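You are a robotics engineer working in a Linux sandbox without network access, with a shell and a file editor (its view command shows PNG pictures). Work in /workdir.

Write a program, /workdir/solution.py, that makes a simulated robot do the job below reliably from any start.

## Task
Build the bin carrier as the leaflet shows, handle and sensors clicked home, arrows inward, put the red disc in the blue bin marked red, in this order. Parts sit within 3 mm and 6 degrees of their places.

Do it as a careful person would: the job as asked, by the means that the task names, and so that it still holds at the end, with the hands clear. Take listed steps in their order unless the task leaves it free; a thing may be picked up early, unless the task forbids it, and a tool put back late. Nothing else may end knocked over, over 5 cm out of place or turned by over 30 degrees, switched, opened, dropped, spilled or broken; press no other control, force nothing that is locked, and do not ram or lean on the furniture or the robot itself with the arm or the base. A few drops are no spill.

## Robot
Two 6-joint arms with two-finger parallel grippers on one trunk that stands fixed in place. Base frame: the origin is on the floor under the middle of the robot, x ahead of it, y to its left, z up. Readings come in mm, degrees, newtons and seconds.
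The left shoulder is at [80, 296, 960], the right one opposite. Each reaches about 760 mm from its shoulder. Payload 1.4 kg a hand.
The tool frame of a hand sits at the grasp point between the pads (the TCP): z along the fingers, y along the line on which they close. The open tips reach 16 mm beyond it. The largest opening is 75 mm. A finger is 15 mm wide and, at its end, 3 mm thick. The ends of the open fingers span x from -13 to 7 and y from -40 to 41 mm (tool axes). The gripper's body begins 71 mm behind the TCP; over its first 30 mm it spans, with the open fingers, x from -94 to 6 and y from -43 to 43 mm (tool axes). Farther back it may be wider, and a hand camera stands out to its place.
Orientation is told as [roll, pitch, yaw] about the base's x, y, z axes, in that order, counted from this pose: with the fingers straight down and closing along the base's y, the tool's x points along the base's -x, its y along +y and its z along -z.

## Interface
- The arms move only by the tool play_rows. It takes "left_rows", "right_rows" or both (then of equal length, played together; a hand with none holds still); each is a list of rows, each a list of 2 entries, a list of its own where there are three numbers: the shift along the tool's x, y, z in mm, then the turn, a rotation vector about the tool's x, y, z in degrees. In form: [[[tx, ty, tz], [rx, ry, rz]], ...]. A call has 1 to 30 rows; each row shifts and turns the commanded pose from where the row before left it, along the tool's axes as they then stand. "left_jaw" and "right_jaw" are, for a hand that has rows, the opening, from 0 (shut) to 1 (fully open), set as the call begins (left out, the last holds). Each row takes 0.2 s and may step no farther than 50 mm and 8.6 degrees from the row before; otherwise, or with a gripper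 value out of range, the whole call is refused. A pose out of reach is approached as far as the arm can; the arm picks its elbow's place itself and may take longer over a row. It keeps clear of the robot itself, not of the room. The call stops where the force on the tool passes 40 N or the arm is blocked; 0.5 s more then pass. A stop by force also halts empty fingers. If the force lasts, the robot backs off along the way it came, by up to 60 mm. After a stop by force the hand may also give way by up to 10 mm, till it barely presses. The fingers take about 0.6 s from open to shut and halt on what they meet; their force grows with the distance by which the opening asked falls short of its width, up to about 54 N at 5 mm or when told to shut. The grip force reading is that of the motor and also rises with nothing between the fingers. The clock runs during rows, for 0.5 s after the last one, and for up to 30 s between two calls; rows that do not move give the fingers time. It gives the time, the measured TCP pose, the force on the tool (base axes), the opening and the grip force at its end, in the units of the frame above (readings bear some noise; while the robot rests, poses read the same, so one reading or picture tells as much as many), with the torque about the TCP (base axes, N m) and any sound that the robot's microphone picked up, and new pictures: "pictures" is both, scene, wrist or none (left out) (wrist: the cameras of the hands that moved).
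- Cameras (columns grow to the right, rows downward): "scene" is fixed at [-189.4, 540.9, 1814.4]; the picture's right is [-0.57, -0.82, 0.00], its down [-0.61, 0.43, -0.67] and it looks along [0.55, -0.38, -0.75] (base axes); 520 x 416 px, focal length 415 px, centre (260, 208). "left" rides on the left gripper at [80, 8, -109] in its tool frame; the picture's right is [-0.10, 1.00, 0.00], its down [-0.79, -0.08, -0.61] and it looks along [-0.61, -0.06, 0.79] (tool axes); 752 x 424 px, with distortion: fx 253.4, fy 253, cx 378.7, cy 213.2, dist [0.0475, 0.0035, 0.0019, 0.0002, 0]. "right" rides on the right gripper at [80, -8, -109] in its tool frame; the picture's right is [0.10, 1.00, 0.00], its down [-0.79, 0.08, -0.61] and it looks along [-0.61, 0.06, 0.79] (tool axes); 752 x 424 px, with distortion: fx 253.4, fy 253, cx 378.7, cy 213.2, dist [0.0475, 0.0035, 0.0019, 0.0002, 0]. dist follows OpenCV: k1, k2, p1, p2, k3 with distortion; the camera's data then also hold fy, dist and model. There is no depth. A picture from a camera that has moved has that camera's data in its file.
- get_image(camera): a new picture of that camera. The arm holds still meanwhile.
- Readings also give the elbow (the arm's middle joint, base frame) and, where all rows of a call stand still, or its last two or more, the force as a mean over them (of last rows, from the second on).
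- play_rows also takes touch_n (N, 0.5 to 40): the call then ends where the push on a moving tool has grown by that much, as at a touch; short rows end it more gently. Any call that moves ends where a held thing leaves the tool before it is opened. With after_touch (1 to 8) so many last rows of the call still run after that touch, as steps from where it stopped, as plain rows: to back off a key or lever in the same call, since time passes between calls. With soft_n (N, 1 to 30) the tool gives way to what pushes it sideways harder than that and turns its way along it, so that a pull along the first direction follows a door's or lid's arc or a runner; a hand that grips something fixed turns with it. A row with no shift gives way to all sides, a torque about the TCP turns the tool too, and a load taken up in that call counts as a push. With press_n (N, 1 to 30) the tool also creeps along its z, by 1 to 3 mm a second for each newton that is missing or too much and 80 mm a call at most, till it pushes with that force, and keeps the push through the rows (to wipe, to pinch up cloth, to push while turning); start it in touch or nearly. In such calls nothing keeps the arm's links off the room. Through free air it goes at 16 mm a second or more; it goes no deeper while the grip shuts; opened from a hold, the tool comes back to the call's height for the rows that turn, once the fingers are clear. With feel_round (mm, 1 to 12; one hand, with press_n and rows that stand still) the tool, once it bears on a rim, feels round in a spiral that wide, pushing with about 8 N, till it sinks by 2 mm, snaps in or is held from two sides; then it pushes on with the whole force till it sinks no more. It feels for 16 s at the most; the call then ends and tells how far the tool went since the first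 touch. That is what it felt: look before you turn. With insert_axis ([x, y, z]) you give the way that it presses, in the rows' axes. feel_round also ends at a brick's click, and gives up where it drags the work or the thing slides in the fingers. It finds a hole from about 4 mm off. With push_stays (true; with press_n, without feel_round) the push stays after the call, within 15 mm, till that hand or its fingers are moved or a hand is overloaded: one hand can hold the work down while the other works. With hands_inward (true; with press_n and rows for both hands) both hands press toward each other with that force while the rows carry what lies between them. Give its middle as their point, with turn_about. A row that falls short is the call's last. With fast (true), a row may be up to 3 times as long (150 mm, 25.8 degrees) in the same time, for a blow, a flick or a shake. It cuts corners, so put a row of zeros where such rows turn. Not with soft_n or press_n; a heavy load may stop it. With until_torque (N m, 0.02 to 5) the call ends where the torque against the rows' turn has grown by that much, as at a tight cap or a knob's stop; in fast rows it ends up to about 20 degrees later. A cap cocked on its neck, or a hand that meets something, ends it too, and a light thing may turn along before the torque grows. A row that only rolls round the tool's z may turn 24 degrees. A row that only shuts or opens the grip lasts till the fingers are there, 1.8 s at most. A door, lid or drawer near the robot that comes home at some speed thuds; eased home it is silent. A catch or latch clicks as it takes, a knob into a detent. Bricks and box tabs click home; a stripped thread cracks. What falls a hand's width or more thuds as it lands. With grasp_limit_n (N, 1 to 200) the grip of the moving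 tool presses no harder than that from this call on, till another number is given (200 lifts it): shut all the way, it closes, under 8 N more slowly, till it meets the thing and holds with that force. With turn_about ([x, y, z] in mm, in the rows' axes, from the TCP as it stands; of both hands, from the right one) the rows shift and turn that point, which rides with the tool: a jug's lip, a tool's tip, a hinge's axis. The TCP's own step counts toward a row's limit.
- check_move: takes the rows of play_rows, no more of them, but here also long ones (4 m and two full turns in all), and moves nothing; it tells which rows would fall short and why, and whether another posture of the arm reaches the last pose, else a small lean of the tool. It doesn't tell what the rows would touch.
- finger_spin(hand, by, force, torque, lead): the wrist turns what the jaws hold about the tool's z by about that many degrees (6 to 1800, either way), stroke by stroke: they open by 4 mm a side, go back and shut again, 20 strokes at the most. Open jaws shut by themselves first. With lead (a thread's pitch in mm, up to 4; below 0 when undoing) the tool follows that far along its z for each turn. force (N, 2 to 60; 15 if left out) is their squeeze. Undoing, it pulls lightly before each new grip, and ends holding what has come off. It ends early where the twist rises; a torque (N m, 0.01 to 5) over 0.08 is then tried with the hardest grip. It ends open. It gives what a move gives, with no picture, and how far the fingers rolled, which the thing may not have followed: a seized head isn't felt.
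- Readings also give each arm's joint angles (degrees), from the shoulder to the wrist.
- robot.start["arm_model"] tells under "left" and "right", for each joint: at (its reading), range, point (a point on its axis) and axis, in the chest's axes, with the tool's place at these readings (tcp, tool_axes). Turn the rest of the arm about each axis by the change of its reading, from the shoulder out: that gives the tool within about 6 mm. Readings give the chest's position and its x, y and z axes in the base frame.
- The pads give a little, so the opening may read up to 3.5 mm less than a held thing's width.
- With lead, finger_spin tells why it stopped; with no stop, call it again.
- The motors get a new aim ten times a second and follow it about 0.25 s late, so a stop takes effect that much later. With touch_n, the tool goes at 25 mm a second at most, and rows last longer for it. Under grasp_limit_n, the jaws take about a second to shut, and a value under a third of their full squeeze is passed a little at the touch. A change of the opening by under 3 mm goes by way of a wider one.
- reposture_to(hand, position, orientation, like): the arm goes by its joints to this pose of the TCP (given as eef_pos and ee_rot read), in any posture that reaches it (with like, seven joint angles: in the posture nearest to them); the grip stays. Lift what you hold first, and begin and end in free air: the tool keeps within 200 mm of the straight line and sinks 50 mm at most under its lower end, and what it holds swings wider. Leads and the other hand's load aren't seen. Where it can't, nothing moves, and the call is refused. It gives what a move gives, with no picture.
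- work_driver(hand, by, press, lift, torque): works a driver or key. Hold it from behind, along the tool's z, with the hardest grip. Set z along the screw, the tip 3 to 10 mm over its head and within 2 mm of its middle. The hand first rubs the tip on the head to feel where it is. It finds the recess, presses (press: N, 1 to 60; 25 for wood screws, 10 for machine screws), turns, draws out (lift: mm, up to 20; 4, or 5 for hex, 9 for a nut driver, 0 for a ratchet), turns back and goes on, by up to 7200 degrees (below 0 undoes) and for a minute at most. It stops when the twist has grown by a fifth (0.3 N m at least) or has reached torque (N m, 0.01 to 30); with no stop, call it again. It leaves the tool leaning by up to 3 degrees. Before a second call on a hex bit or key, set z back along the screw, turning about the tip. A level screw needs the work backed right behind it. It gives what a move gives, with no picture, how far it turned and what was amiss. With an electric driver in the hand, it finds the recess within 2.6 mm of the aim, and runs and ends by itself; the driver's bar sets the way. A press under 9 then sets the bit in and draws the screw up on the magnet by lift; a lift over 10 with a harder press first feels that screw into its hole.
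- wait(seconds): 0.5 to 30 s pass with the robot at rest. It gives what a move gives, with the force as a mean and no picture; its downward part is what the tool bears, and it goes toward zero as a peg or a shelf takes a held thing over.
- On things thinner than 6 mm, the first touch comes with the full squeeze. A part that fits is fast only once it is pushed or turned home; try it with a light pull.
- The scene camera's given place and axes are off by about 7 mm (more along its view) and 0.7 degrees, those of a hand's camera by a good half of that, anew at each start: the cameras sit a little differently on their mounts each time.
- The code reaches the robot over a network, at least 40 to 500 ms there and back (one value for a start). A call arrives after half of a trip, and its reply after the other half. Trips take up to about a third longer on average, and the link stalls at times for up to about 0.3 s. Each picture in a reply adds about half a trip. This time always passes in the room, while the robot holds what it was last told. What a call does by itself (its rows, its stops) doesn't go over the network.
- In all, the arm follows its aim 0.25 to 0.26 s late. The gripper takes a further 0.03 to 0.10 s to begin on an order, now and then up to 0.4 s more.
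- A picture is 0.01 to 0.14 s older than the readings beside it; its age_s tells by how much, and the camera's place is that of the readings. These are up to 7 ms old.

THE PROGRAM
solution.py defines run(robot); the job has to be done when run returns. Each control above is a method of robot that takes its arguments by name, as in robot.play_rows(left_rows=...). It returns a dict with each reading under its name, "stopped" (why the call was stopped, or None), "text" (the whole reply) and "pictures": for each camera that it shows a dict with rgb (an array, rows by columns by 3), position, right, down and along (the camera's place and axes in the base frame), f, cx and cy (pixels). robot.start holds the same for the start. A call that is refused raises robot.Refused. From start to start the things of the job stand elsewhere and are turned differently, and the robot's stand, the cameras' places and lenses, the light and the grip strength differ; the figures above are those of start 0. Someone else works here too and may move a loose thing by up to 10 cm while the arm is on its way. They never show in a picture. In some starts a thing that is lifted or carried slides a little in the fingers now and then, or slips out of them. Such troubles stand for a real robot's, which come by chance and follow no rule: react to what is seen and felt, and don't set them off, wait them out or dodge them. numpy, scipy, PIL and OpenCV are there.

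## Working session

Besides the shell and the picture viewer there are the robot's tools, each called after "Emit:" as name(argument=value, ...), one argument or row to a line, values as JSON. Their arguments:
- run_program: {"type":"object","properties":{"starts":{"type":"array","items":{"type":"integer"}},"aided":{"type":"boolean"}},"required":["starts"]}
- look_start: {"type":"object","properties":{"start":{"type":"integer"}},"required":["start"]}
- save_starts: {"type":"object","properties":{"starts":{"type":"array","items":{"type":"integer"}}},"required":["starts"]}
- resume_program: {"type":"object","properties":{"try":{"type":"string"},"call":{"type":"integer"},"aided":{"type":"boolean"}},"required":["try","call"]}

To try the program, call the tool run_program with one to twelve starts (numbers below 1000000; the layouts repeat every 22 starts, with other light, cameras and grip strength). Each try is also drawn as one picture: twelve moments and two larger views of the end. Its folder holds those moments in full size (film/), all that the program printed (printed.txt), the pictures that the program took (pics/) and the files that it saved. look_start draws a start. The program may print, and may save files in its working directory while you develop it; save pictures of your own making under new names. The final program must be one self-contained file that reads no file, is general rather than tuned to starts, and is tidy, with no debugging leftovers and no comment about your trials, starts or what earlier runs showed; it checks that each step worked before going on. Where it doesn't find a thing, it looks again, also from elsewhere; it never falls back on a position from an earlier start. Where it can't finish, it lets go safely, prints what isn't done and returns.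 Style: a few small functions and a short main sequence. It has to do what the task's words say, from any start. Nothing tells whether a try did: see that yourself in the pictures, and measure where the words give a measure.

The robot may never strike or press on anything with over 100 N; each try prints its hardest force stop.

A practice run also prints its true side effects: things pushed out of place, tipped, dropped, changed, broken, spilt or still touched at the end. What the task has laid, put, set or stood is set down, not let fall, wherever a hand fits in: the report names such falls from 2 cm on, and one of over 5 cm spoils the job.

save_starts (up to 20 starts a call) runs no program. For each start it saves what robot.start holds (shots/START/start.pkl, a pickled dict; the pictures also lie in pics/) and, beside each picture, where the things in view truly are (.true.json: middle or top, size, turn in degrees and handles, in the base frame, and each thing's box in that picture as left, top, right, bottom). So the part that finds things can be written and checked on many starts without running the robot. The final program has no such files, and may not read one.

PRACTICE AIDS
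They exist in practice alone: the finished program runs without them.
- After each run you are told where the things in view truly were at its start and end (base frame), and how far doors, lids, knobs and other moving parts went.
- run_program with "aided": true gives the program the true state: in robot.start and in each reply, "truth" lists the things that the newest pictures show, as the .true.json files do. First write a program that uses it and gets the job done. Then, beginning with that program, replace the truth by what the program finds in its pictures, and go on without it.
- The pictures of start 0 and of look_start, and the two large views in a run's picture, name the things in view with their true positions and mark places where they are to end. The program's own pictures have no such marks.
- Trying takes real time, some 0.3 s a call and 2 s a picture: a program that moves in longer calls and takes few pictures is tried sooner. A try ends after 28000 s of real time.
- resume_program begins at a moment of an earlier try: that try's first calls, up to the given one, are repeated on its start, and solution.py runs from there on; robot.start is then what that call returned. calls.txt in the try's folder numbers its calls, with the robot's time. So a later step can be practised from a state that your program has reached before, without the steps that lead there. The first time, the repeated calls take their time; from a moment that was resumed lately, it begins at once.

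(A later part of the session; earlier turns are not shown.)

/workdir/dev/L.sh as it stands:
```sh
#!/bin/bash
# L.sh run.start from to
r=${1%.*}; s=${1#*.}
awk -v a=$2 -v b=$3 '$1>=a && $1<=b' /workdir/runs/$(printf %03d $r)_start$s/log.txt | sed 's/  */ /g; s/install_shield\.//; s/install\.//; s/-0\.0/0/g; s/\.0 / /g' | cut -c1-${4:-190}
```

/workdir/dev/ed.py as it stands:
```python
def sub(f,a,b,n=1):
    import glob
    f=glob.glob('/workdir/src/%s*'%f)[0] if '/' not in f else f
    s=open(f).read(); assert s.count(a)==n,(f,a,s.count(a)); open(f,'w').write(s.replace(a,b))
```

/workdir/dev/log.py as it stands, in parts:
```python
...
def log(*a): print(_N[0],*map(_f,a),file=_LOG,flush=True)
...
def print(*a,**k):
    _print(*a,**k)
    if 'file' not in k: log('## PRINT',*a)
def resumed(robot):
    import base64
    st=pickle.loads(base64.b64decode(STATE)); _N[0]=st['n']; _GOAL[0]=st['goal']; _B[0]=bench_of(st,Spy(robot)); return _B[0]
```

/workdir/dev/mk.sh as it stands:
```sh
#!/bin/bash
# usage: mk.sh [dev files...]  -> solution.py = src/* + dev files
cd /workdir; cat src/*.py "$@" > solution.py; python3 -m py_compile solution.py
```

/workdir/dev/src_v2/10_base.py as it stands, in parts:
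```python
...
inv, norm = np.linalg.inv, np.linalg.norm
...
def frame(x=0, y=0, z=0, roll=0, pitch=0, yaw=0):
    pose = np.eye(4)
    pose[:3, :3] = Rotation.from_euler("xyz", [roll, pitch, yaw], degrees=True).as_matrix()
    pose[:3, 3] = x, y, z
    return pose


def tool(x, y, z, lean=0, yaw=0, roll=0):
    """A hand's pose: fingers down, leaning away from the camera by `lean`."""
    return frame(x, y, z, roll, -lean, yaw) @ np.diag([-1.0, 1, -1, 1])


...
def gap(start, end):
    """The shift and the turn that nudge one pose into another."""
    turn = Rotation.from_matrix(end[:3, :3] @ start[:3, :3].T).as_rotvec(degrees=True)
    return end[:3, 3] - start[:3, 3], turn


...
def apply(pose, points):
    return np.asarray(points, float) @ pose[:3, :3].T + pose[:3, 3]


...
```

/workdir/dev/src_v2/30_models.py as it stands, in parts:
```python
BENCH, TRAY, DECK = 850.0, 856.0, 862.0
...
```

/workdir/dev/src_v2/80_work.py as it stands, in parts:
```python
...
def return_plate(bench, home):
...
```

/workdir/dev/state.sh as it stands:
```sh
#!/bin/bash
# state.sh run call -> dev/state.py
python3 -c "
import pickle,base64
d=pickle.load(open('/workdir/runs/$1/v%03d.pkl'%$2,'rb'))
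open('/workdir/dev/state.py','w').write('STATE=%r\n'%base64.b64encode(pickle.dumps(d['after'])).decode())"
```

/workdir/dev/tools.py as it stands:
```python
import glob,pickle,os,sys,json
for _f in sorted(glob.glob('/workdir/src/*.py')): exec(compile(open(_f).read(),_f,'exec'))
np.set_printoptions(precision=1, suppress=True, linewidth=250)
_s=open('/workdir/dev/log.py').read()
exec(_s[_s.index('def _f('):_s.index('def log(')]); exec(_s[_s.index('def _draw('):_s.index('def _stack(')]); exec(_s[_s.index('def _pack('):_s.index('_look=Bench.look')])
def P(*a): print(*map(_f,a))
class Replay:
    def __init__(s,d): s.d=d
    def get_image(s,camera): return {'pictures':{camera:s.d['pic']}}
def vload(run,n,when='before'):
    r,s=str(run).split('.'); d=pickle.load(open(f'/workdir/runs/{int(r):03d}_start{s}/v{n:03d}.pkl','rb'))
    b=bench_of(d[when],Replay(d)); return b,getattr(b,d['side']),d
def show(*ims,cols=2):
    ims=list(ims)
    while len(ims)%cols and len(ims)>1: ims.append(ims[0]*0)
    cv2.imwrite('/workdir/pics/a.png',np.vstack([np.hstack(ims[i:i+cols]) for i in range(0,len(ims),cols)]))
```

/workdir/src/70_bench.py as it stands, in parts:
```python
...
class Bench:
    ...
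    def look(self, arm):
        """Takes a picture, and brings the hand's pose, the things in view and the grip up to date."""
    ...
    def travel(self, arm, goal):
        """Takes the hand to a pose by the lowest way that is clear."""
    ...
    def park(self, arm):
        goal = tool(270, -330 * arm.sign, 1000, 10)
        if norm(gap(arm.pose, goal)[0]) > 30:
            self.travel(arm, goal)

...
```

View /workdir/pics/a.png

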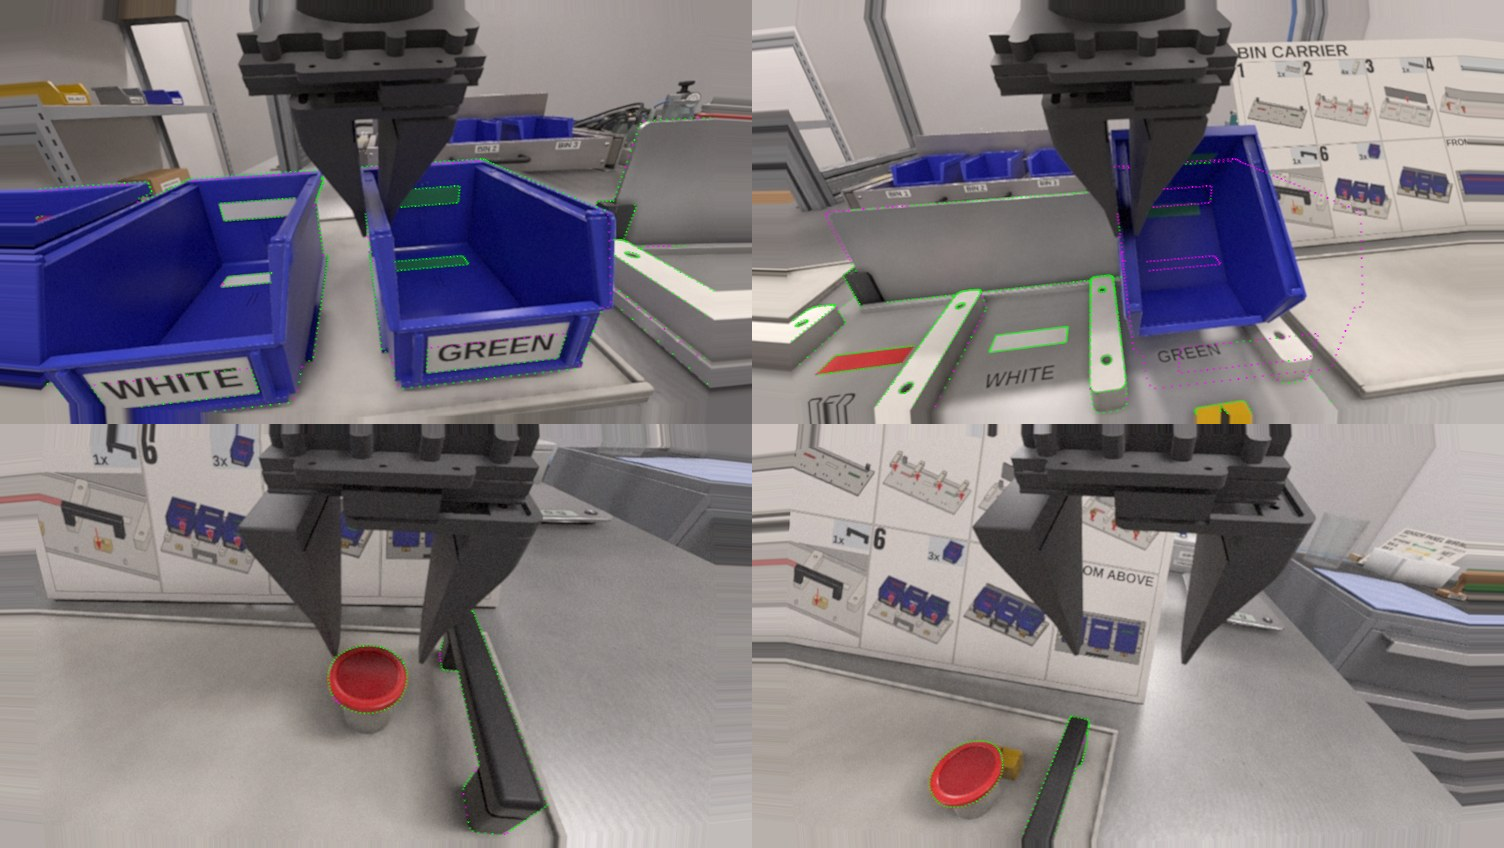

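```bash
cd /workdir && cat > dev/slides.py <<'EOF'
exec(open('/workdir/dev/tools.py').read())
import re
for pat in sys.argv[1:]:
  for r in sorted(glob.glob('/workdir/runs/%03d_*'%int(pat))):
    n=0; last=None
    for f in sorted(glob.glob(r+'/v*.pkl')):
        d=pickle.load(open(f,'rb')); i=0 if d['side']=='right' else 1
        a,b=d['before']['arms'][i],d['after']['arms'][i]
        if a['held'] is None: continue
        name=d['before']['parts'][a['held']]['name']; n+=1
        s,t=gap(inv(a['grip']),inv(b['grip']))
        if norm(s)>3.5 or norm(t)>4: P(r[-11:],f[-8:-4],name,s,t)
    # width flicks
    prev=None
    for l in open(r+'/log.txt'):
        m=re.search(r'^(\d+) +(\S+) [lr] <.*> w (\S+) F.* off',l)
        if m:
            w=float(m[3])
            if prev is not None and abs(w-prev)>0.6: print(r[-11:],m[1],m[2],'width',prev,w)
            prev=w
        elif ' w ' in l and 'jaw' in l: prev=None
EOF
python3 dev/slides.py 12 13; dev/L.sh 13.1 250 294 200 | grep 'put\|look' | sed 's/put\.engage\.//; s/lower\.//; s/<[^>]*> w/w/' | cut -c1-170
```

```text
012_start14 v395 white bin [-5.2 0.9 2.7] [-1.4 1.1 -0.9]
/012_start6 135 install.travel width 21.4 0.0
/012_start9 v316 green bin [6.6 1.1 3.1] [-0.6 3.2 0.8]
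013_start13 341 install.carry.travel width 11.0 9.1
/013_start6 v353 handle [2.0 -0.1 4.4] [0.0 0.4 -0.2]
/013_start6 v401 white bin [-4.8 1.3 2.2] [-1.3 0.9 -0.6]
250 look r local [-3.2 -0.7 -0.8 -0.1 -0.2 0.9] pl:0.94/701 R:0.70/149 G:0.58/120 W:0.62/101 sh:0.89/174
255 look r local [-0.7 4.4 -0.1 0.5 -0.7 0.0] pl:0.92/135 se:0.99/99 se:0.99/99 di:0.98/50 se:0.99/99 ha:0.97/122
260 look r local [-0.4 4.1 -0.7 0.4 -0.8 -0.2] pl:0.84/84 se:0.94/79 se:0.99/86 di:0.90/39 se:0.91/86 ha:0.97/126
264 carry.put.move r w 29.4 F [1.2 1 0.6] off [-0.5 -3.3 14.2 -0.2 0.1 -0.2]
265 look r local [-4.9 -3.9 -2.7 -0.8 -0.2 0.8] pl:0.92/754 se:0.87/86 G:0.50/87 W:0.52/68 off [-4.3 -11.4 11.9 -2 2.5 -0.6] grip <-5.4 0.1 20.9 0.6 -21.8 0.2>
266 dab r w 29.4 F [2.1 3.2 5.5] off [-0.1 -4 6.4 0 0.1 -0.3]
267 dab r w 29.4 F [3.9 6 4.5] off [0.4 -1 6.8 0.1 0 0.2]
268 dab r w 29.4 F [2.3 2.6 5.2] off [0.1 -0.2 6.6 0.1 0 0.2]
269 move r w 29.4 F [0.9 0.3 15.6] off [-0.7 -1.3 3 -0.5 0.2 0.1]
270 move r w 29.4 F [-0.7 -0.7 24.3] off [-3.4 -3.7 -1.1 -1.5 0.9 0.1]
271 carry.put.move r w 29.4 F [-2.3 -4 -2.6] off [-0.1 -0.9 14.7 -0.3 0.1 -0.1]
272 look r local [-4 -4.2 -2 -0.6 -0.2 0.9] pl:0.94/752 se:0.86/84 R:0.19/14 G:0.49/88 W:0.42/76 off [1.2 -1 15.4 -0.3 -0.2 -0.6] grip <-5.4 0.1 20.9 0.7 -21.5 0.6>
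273 dab r w 29.4 F [1.6 3.9 5.0] off [-0.8 -0.6 6.9 0.2 0 -0.3]
274 dab r w 29.4 F [1.9 2.5 3.4] off [-0.7 -1.4 7.1 -0.2 0.2 0.0]
275 dab r w 29.4 F [-3.2 -4.1 1.2] off [1.5 -0.1 5.4 0.4 -0.1 0]
276 dab r w 29.4 F [0.2 0.9 3.8] off [-0.8 -1.1 7.1 -0.3 0.2 0]
277 dab r w 29.4 F [-1.8 -4.5 2.7] off [-0.3 1.3 5.2 0.2 -0.2 0.1]
278 dab r w 29.4 F [-3.7 -6.2 0.4] off [-0.6 1.5 5.1 -0.1 -0.1 0.2]
279 dab r w 29.4 F [1.1 2.1 5.2] off [-0.4 -1.7 6.7 -0.2 0 -0.1]
280 move r w 29.4 F [-1 0.3 15.5] off [-2.1 -2.1 3.4 -0.5 0.4 0.2]
281 move r w 29.4 F [-0.7 0.2 24.5] off [-5 -4.4 -0.6 -1.1 0.8 0.3]
282 carry.put.move r w 29.4 F [1.5 3.3 0.0] off [-2 -0.3 14.8 -0.1 0.1 0.0]
283 look r local [-3.7 -5.2 -3.3 -0.8 -0.1 0.9] pl:0.93/718 se:0.84/84 R:0.32/19 G:0.47/80 W:0.41/79 off [-1.8 -1.5 13.5 -0.5 0.4 -0.1] grip <-5.3 0 20.9 0.9 -21.7 0.6>
284 dab r w 29.4 F [2.4 1.4 2.3] off [-0.4 -0.2 5.2 0 0.2 -0.2]
285 dab r w 29.4 F [-1.7 -4.1 0.9] off [0.4 -0.6 4.8 -0.2 0.2 -0.2]
286 dab r w 29.4 F [-0.4 -1.1 1.7] off [-0.6 0 5.3 0.1 0.1 0.1]
287 dab r w 29.4 F [-0.9 -1.4 0.4] off [-0.8 0.7 4.8 -0.2 0 0.1]
288 dab r w 29.4 F [-0.5 -1.1 1.7] off [-0.3 0 4.7 0.1 -0.1 0]
289 dab r w 29.4 F [1 1.8 3.6] off [-0.5 0.3 5.2 0 0 0.0]
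290 move r w 29.4 F [0.2 3 14.7] off [-0.5 -1.2 -4 -1 0.7 -0.1]
294 look r local [-5 -4.2 -3.2 -0.8 -0.1 1.1] pl:0.95/788 se:0.99/104 R:0.32/19 G:0.50/85 W:0.49/83
```

```bash
cd /workdir && cat > /tmp/e.py <<'EOF'
import sys; sys.path.insert(0,'/workdir/dev')
from ed import sub
sub('75',"tool(-114, -186 * arm.sign, 8, 35)","tool(-106, -170 * arm.sign, 6, 0, 90 * arm.sign, -10 * arm.sign)")
EOF
python3 /tmp/e.py; dev/state.sh 013_start1 490; cat > dev/x.py <<'EOF'

def run(robot):
    bench=resumed(robot)
    for arm in bench.arms: bench.park(arm)
    return_plate(bench,frame(525,-15,DECK,yaw=4))
    for arm in bench.arms:
        bench.travel(arm,tool(400,-100*arm.sign,1000,10)); bench.look(arm); bench.park(arm)
EOF
dev/mk.sh dev/log.py dev/state.py dev/x.py; dev/L.sh 13.1 30 62 120 | grep 'slide' | head -20 | sed 's/draw_plate.slide_plate.play_both//'
```

```text
50  r <490 -204 881.3 0.5 -18.8 2.9> w 5.7 F [13 1.4 3.6]
50  l <471.1 164 881.5 -0.4 -18.9 2.9> w 5.7 F [12.2 -2.4 -0.7]
51  r <481.8 -204.2 881.2 0.5 -19.6 2.7> w 5.7 F [10.4 0.1 1.4]
51  l <464.6 163.8 881.2 -0.8 -19.9 2.9> w 5.7 F [10.4 -1.5 1.1]
52  r <469.2 -204.6 881 0.7 -19.3 2.6> w 5.7 F [13 1.5 -0.8]
52  l <454.4 163.9 880.8 -0.5 -19.3 2.4> w 5.7 F [8.4 0.1 2.8]
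53  r <459.9 -204.2 881.3 0.6 -19.4 1.9> w 5.7 F [12.2 2.5 0.9]
53  l <447.7 164.3 881.1 -0.8 -19.5 2.2> w 5.7 F [9 -1.5 -0.3]
54  r <446.7 -204.4 881.3 0.8 -19.2 1.7> w 5.7 F [12.3 1 -0.2]
54  l <437.2 164.1 881 -0.8 -19.2 1.9> w 5.7 F [8 -0.1 0.0]
55  r <437.3 -204.5 881.1 0.7 -19.3 1.2> w 5.7 F [10.8 2.4 1.8]
55  l <428.7 164 881.1 -0.8 -19.1 1.6> w 5.7 F [11.7 -2.9 1.3]
56  r <424.7 -204.3 880.9 0.5 -19 1.0> w 5.7 F [10.5 1.2 0.2]
56  l <417.4 164.7 881 -0.5 -19.3 1.1> w 5.7 F [12.1 -3.7 -0.1]
57  r <416.2 -204 880.9 0.7 -19.2 0.7> w 5.7 F [9 0.6 -0.8]
57  l <410.4 164.5 881.2 -0.4 -18.8 1.0> w 5.7 F [8.6 -0.3 0.2]
58  r <403.6 -203.8 880.8 0.6 -18.9 0.7> w 5.7 F [10.2 0.9 0.9]
58  l <398.3 164.9 880.9 -0.6 -18.6 0.7> w 5.7 F [7.4 -1.3 0.0]
59  r <396.7 -203.7 880.7 0.6 -19.4 0.5> w 5.7 F [9.1 -0.5 0.9]
59  l <391.8 164.8 881.3 -0.3 -18.8 0.6> w 5.7 F [9.7 -0.6 -0.3]
```

Emit:
resume_program(
  try="013_start1",
  call=490,
  aided=true,
)

```text
start 1: the program ran to its end; ended at 856 s after 40 calls; force stops 0; side effects: none; picture: runs/014_start1/film.png
truly, at the start (base frame, mm): carrier plate middle [531.0, -15.0, 876.0], turned -86.0 degrees; bin guide middle [411.0, -286.0, 866.0], turned -95.0 degrees; bin guide middle [407.0, -338.0, 866.0], turned -95.0 degrees; bin guide middle [403.0, -390.0, 866.0], turned -95.0 degrees; bin guide middle [399.0, -442.0, 866.0], turned -95.0 degrees; splash shield middle [569.0, 417.0, 906.0], turned -92.0 degrees; carrier bin middle [456.0, 558.0, 895.0], turned -92.0 degrees; carrier bin middle [451.0, 421.0, 895.0], turned -92.0 degrees; carrier bin middle [447.0, 284.0, 895.0], turned -92.0 degrees; bin sensor middle [348.0, -495.0, 865.0], turned -95.0 degrees; bin sensor middle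 [394.0, -499.0, 865.0], turned -95.0 degrees; bin sensor middle [440.0, -502.0, 865.0], turned -95.0 degrees; pull handle middle [385.0, -618.0, 876.0], turned -5.0 degrees; red disc middle [389.0, -563.0, 890.0], turned 85.0 degrees; blue bin marked red top [464.0, 558.0, 859.0], turned -92.0 degrees; guide parts tray middle [398.0, -451.0, 869.0], turned -95.0 degrees
truly, at the end (base frame, mm): carrier plate middle [511.0, -13.0, 876.0], turned -87.0 degrees; bin guide middle [511.0, 173.0, 872.0], turned -87.0 degrees; bin guide middle [517.0, 49.0, 872.0], turned -87.0 degrees; bin guide middle [523.0, -75.0, 872.0], turned -87.0 degrees; bin guide middle [529.0, -199.0, 872.0], turned -87.0 degrees; splash shield middle [598.0, -10.0, 912.0], turned 93.0 degrees; carrier bin middle [510.0, 110.0, 901.0], turned -87.0 degrees; carrier bin middle [516.0, -13.0, 901.0], turned -87.0 degrees; carrier bin middle [522.0, -135.0, 901.0], turned -87.0 degrees; bin sensor middle [438.0, 107.0, 871.0], turned -87.0 degrees; bin sensor middle [444.0, -16.0, 871.0], turned -87.0 degrees; bin sensor middle [449.0, -140.0, 871.0], turned -87.0 degrees; pull handle middle [420.0, -18.0, 882.0], turned 93.0 degrees; red disc middle [499.0, 110.0, 867.0], turned 170.0 degrees; blue bin marked red top [518.0, 110.0, 865.0], turned -87.0 degrees; guide parts tray middle [398.0, -451.0, 869.0], turned -95.0 degrees
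```

```bash
cd /workdir && cat > dev/tr.py <<'EOF'
# truth of parts in the plate frame over a run: tr.py 13.1 name [from]
exec(open('/workdir/dev/tools.py').read())
r,s=sys.argv[1].split('.')
for f in sorted(glob.glob(f'/workdir/runs/{int(r):03d}_start{s}/v*.pkl')):
    if int(f[-7:-4])<int(sys.argv[3]): continue
    d=pickle.load(open(f,'rb')); T=d['truth']
    if not T: continue
    T=T['things'] if isinstance(T,dict) else T
    pl=[t for t in T if t['name']=='carrier plate']
    if not pl: continue
    A=inv(frame(*pl[0]['centre'][:2],DECK,yaw=pl[0]['yaw']+90))
    P(f[-7:-4],pl[0]['centre'][:2],pl[0]['yaw'],[apply(A,t['centre']) for t in T if sys.argv[2] in t['name'] and 'centre' in t])
EOF
python3 dev/tr.py 13.1 'carrier bin' 455; python3 dev/tr.py 14.1 'carrier bin' 0;  dev/L.sh 14.1 490 540 120 | grep 'slide' | sed 's/return_plate.slide_plate.play_both//'
```

```text
461 [406.0 -15.0] -89.0 [[12.1 122.8 39.0] [10.0 -1.2 39.0] [9.8 -124.2 39.0]]
465 [406.0 -15.0] -89.0 [[12.1 122.8 39.0] [10.0 -1.2 39.0] [9.8 -124.2 39.0]]
471 [406.0 -15.0] -89.0 [[12.1 122.8 39.0] [10.0 -1.2 39.0] [9.8 -124.2 39.0]]
477 [406.0 -15.0] -89.0 [[12.1 122.8 39.0] [10.0 -1.2 39.0] [9.8 -124.2 39.0]]
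481 [406.0 -15.0] -89.0 [[12.1 122.8 39.0] [10.0 -1.2 39.0] [9.8 -124.2 39.0]]
490 [406.0 -15.0] -89.0 [[12.1 122.8 39.0] [10.0 -1.2 39.0] [9.8 -124.2 39.0]]
494 [406.0 -15.0] -89.0 [[12.1 122.8 39.0] [10.0 -1.2 39.0] [9.8 -124.2 39.0]]
501 [406.0 -15.0] -89.0 [[12.1 122.8 39.0] [10.0 -1.2 39.0] [9.8 -124.2 39.0]]
494 [406.0 -15.0] -89.0 [[12.1 122.8 39.0] [10.0 -1.2 39.0] [9.8 -124.2 39.0]]
501 [406.0 -15.0] -89.0 [[12.1 122.8 39.0] [10.0 -1.2 39.0] [9.8 -124.2 39.0]]
526 [511.0 -13.0] -87.0 [[5.4 122.9 39.0] [5.0 -0.3 39.0] [4.6 -122.4 39.0]]
529 [511.0 -13.0] -87.0 [[5.4 122.9 39.0] [5.0 -0.3 39.0] [4.6 -122.4 39.0]]
505  r <294.9 -190.9 870.5 -8.2 0 89.7> w 0 F [-10.2 0.7 2.1]
505  l <296.6 152.3 867.9 8.2 0 -89.7> w 0 F [-9.1 -1.1 2.7]
506  r <296 -190.9 870.4 -6.5 -0.4 89.7> w 0 F [-15.8 0.2 2.9]
506  l <297.2 152.7 867.8 6.7 0.2 -89.8> w 0 F [-13.4 -0.7 5.5]
507  r <296.2 -191 870.5 -6.3 -0.2 89.7> w 0 F [-13.7 2.5 4.4]
507  l <297.5 152.6 868 6.5 0 -89.6> w 0 F [-11.8 -0.4 4.2]
508  r <297.6 -191.4 871.1 -6.5 -0.2 89.8> w 0 F [-12.8 0.7 2.7]
508  l <298.9 152.8 868.1 6.6 0.2 -89.7> w 0 F [-10.1 -3 5.6]
509  r <300.1 -191.9 871.6 -6.7 -0.2 89.8> w 0 F [-13.1 3.7 6.7]
509  l <300.8 152.3 868.4 6.7 0.2 -89.7> w 0 F [-13.1 0.5 2.5]
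510  r <304.1 -192.1 872.3 -6.7 -0.3 89.9> w 0 F [-15.3 -0.8 1.1]
510  l <303.9 152.1 869 7 0.2 -89.7> w 0 F [-10.5 -2.2 4.5]
511  r <310.3 -192.4 873.2 -7.3 -0.2 90.2> w 0 F [-16.1 -3.8 0.0]
511  l <309.1 151.6 870.1 7.8 0.5 -89.4> w 0 F [-13.4 1.9 3.8]
512  r <318.7 -193 874.2 -7.6 0 90.4> w 0 F [-14.7 -0.5 2.1]
512  l <316.3 151.2 870.4 8 0.4 -89.4> w 0 F [-12.9 1 1.8]
513  r <325.7 -193.3 874.4 -7.7 -0.3 90.5> w 0 F [-17.9 -4.1 -5.4]
513  l <322.9 151 871 8.4 0.4 -89.0> w 0 F [-15.9 0.7 8.9]
514  r <335.3 -194 875.2 -7.6 -0.2 90.6> w 0 F [-15.4 0.4 2.6]
514  l <331.6 150.5 871.8 8.1 0.7 -89.2> w 0 F [-13.5 -0.9 4.1]
515  r <343 -194.2 875.8 -7.7 -0.6 90.8> w 0 F [-21.7 -0.3 5.1]
515  l <338.6 150.2 872 8 0.3 -89.0> w 0 F [-13.6 2.5 4.9]
516  r <349.5 -194.3 876.4 -7.9 -0.4 90.9> w 0 F [-17.2 -0.7 7.1]
516  l <343.8 149.8 872.2 8.5 0.2 -88.8> w 0 F [-17.7 1.9 4.7]
517  r <366.4 -194.4 876 -9.5 -0.3 91.3> w 0 F [-14.4 -2.5 1.0]
517  l <357.6 148.5 873.2 9.6 0.3 -88.4> w 0 F [-7.4 -0.2 -0.4]
518  r <377 -194 875 -9.8 -0.4 91.6> w 0 F [-15.7 -0.8 2.6]
518  l <367.2 147.8 872.2 9.7 0.1 -88.3> w 0 F [-16.6 -0.1 5.5]
519  r <387.4 -193.9 875.7 -9 -0.5 92.0> w 0 F [-15.9 -2.1 4.1]
519  l <376.3 147.8 872.7 9.2 0 -88.2> w 0 F [-14.9 0.3 8.8]
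520  r <397.7 -193 875.9 -10.1 -0.3 91.9> w 0 F [-19.4 -3.3 6.3]
520  l <386.2 147.4 873.6 10.1 -0.1 -88.0> w 0 F [-12.2 -0.3 3.5]
521  r <406.2 -191.7 875.6 -9.9 -0.3 92.1> w 0 F [-16.2 -3 -2.1]
521  l <395.3 147.3 873.2 9.6 0.1 -87.9> w 0 F [-11.4 -0.8 0.4]
522  r <403.9 -191.8 875.1 -9.1 -0.7 92.1> w 0 F [2.1 1.9 1.3]
522  l <392.9 146 873.2 8.9 -0.3 -87.8> w 0 F [0.7 -1.1 0.5]
```

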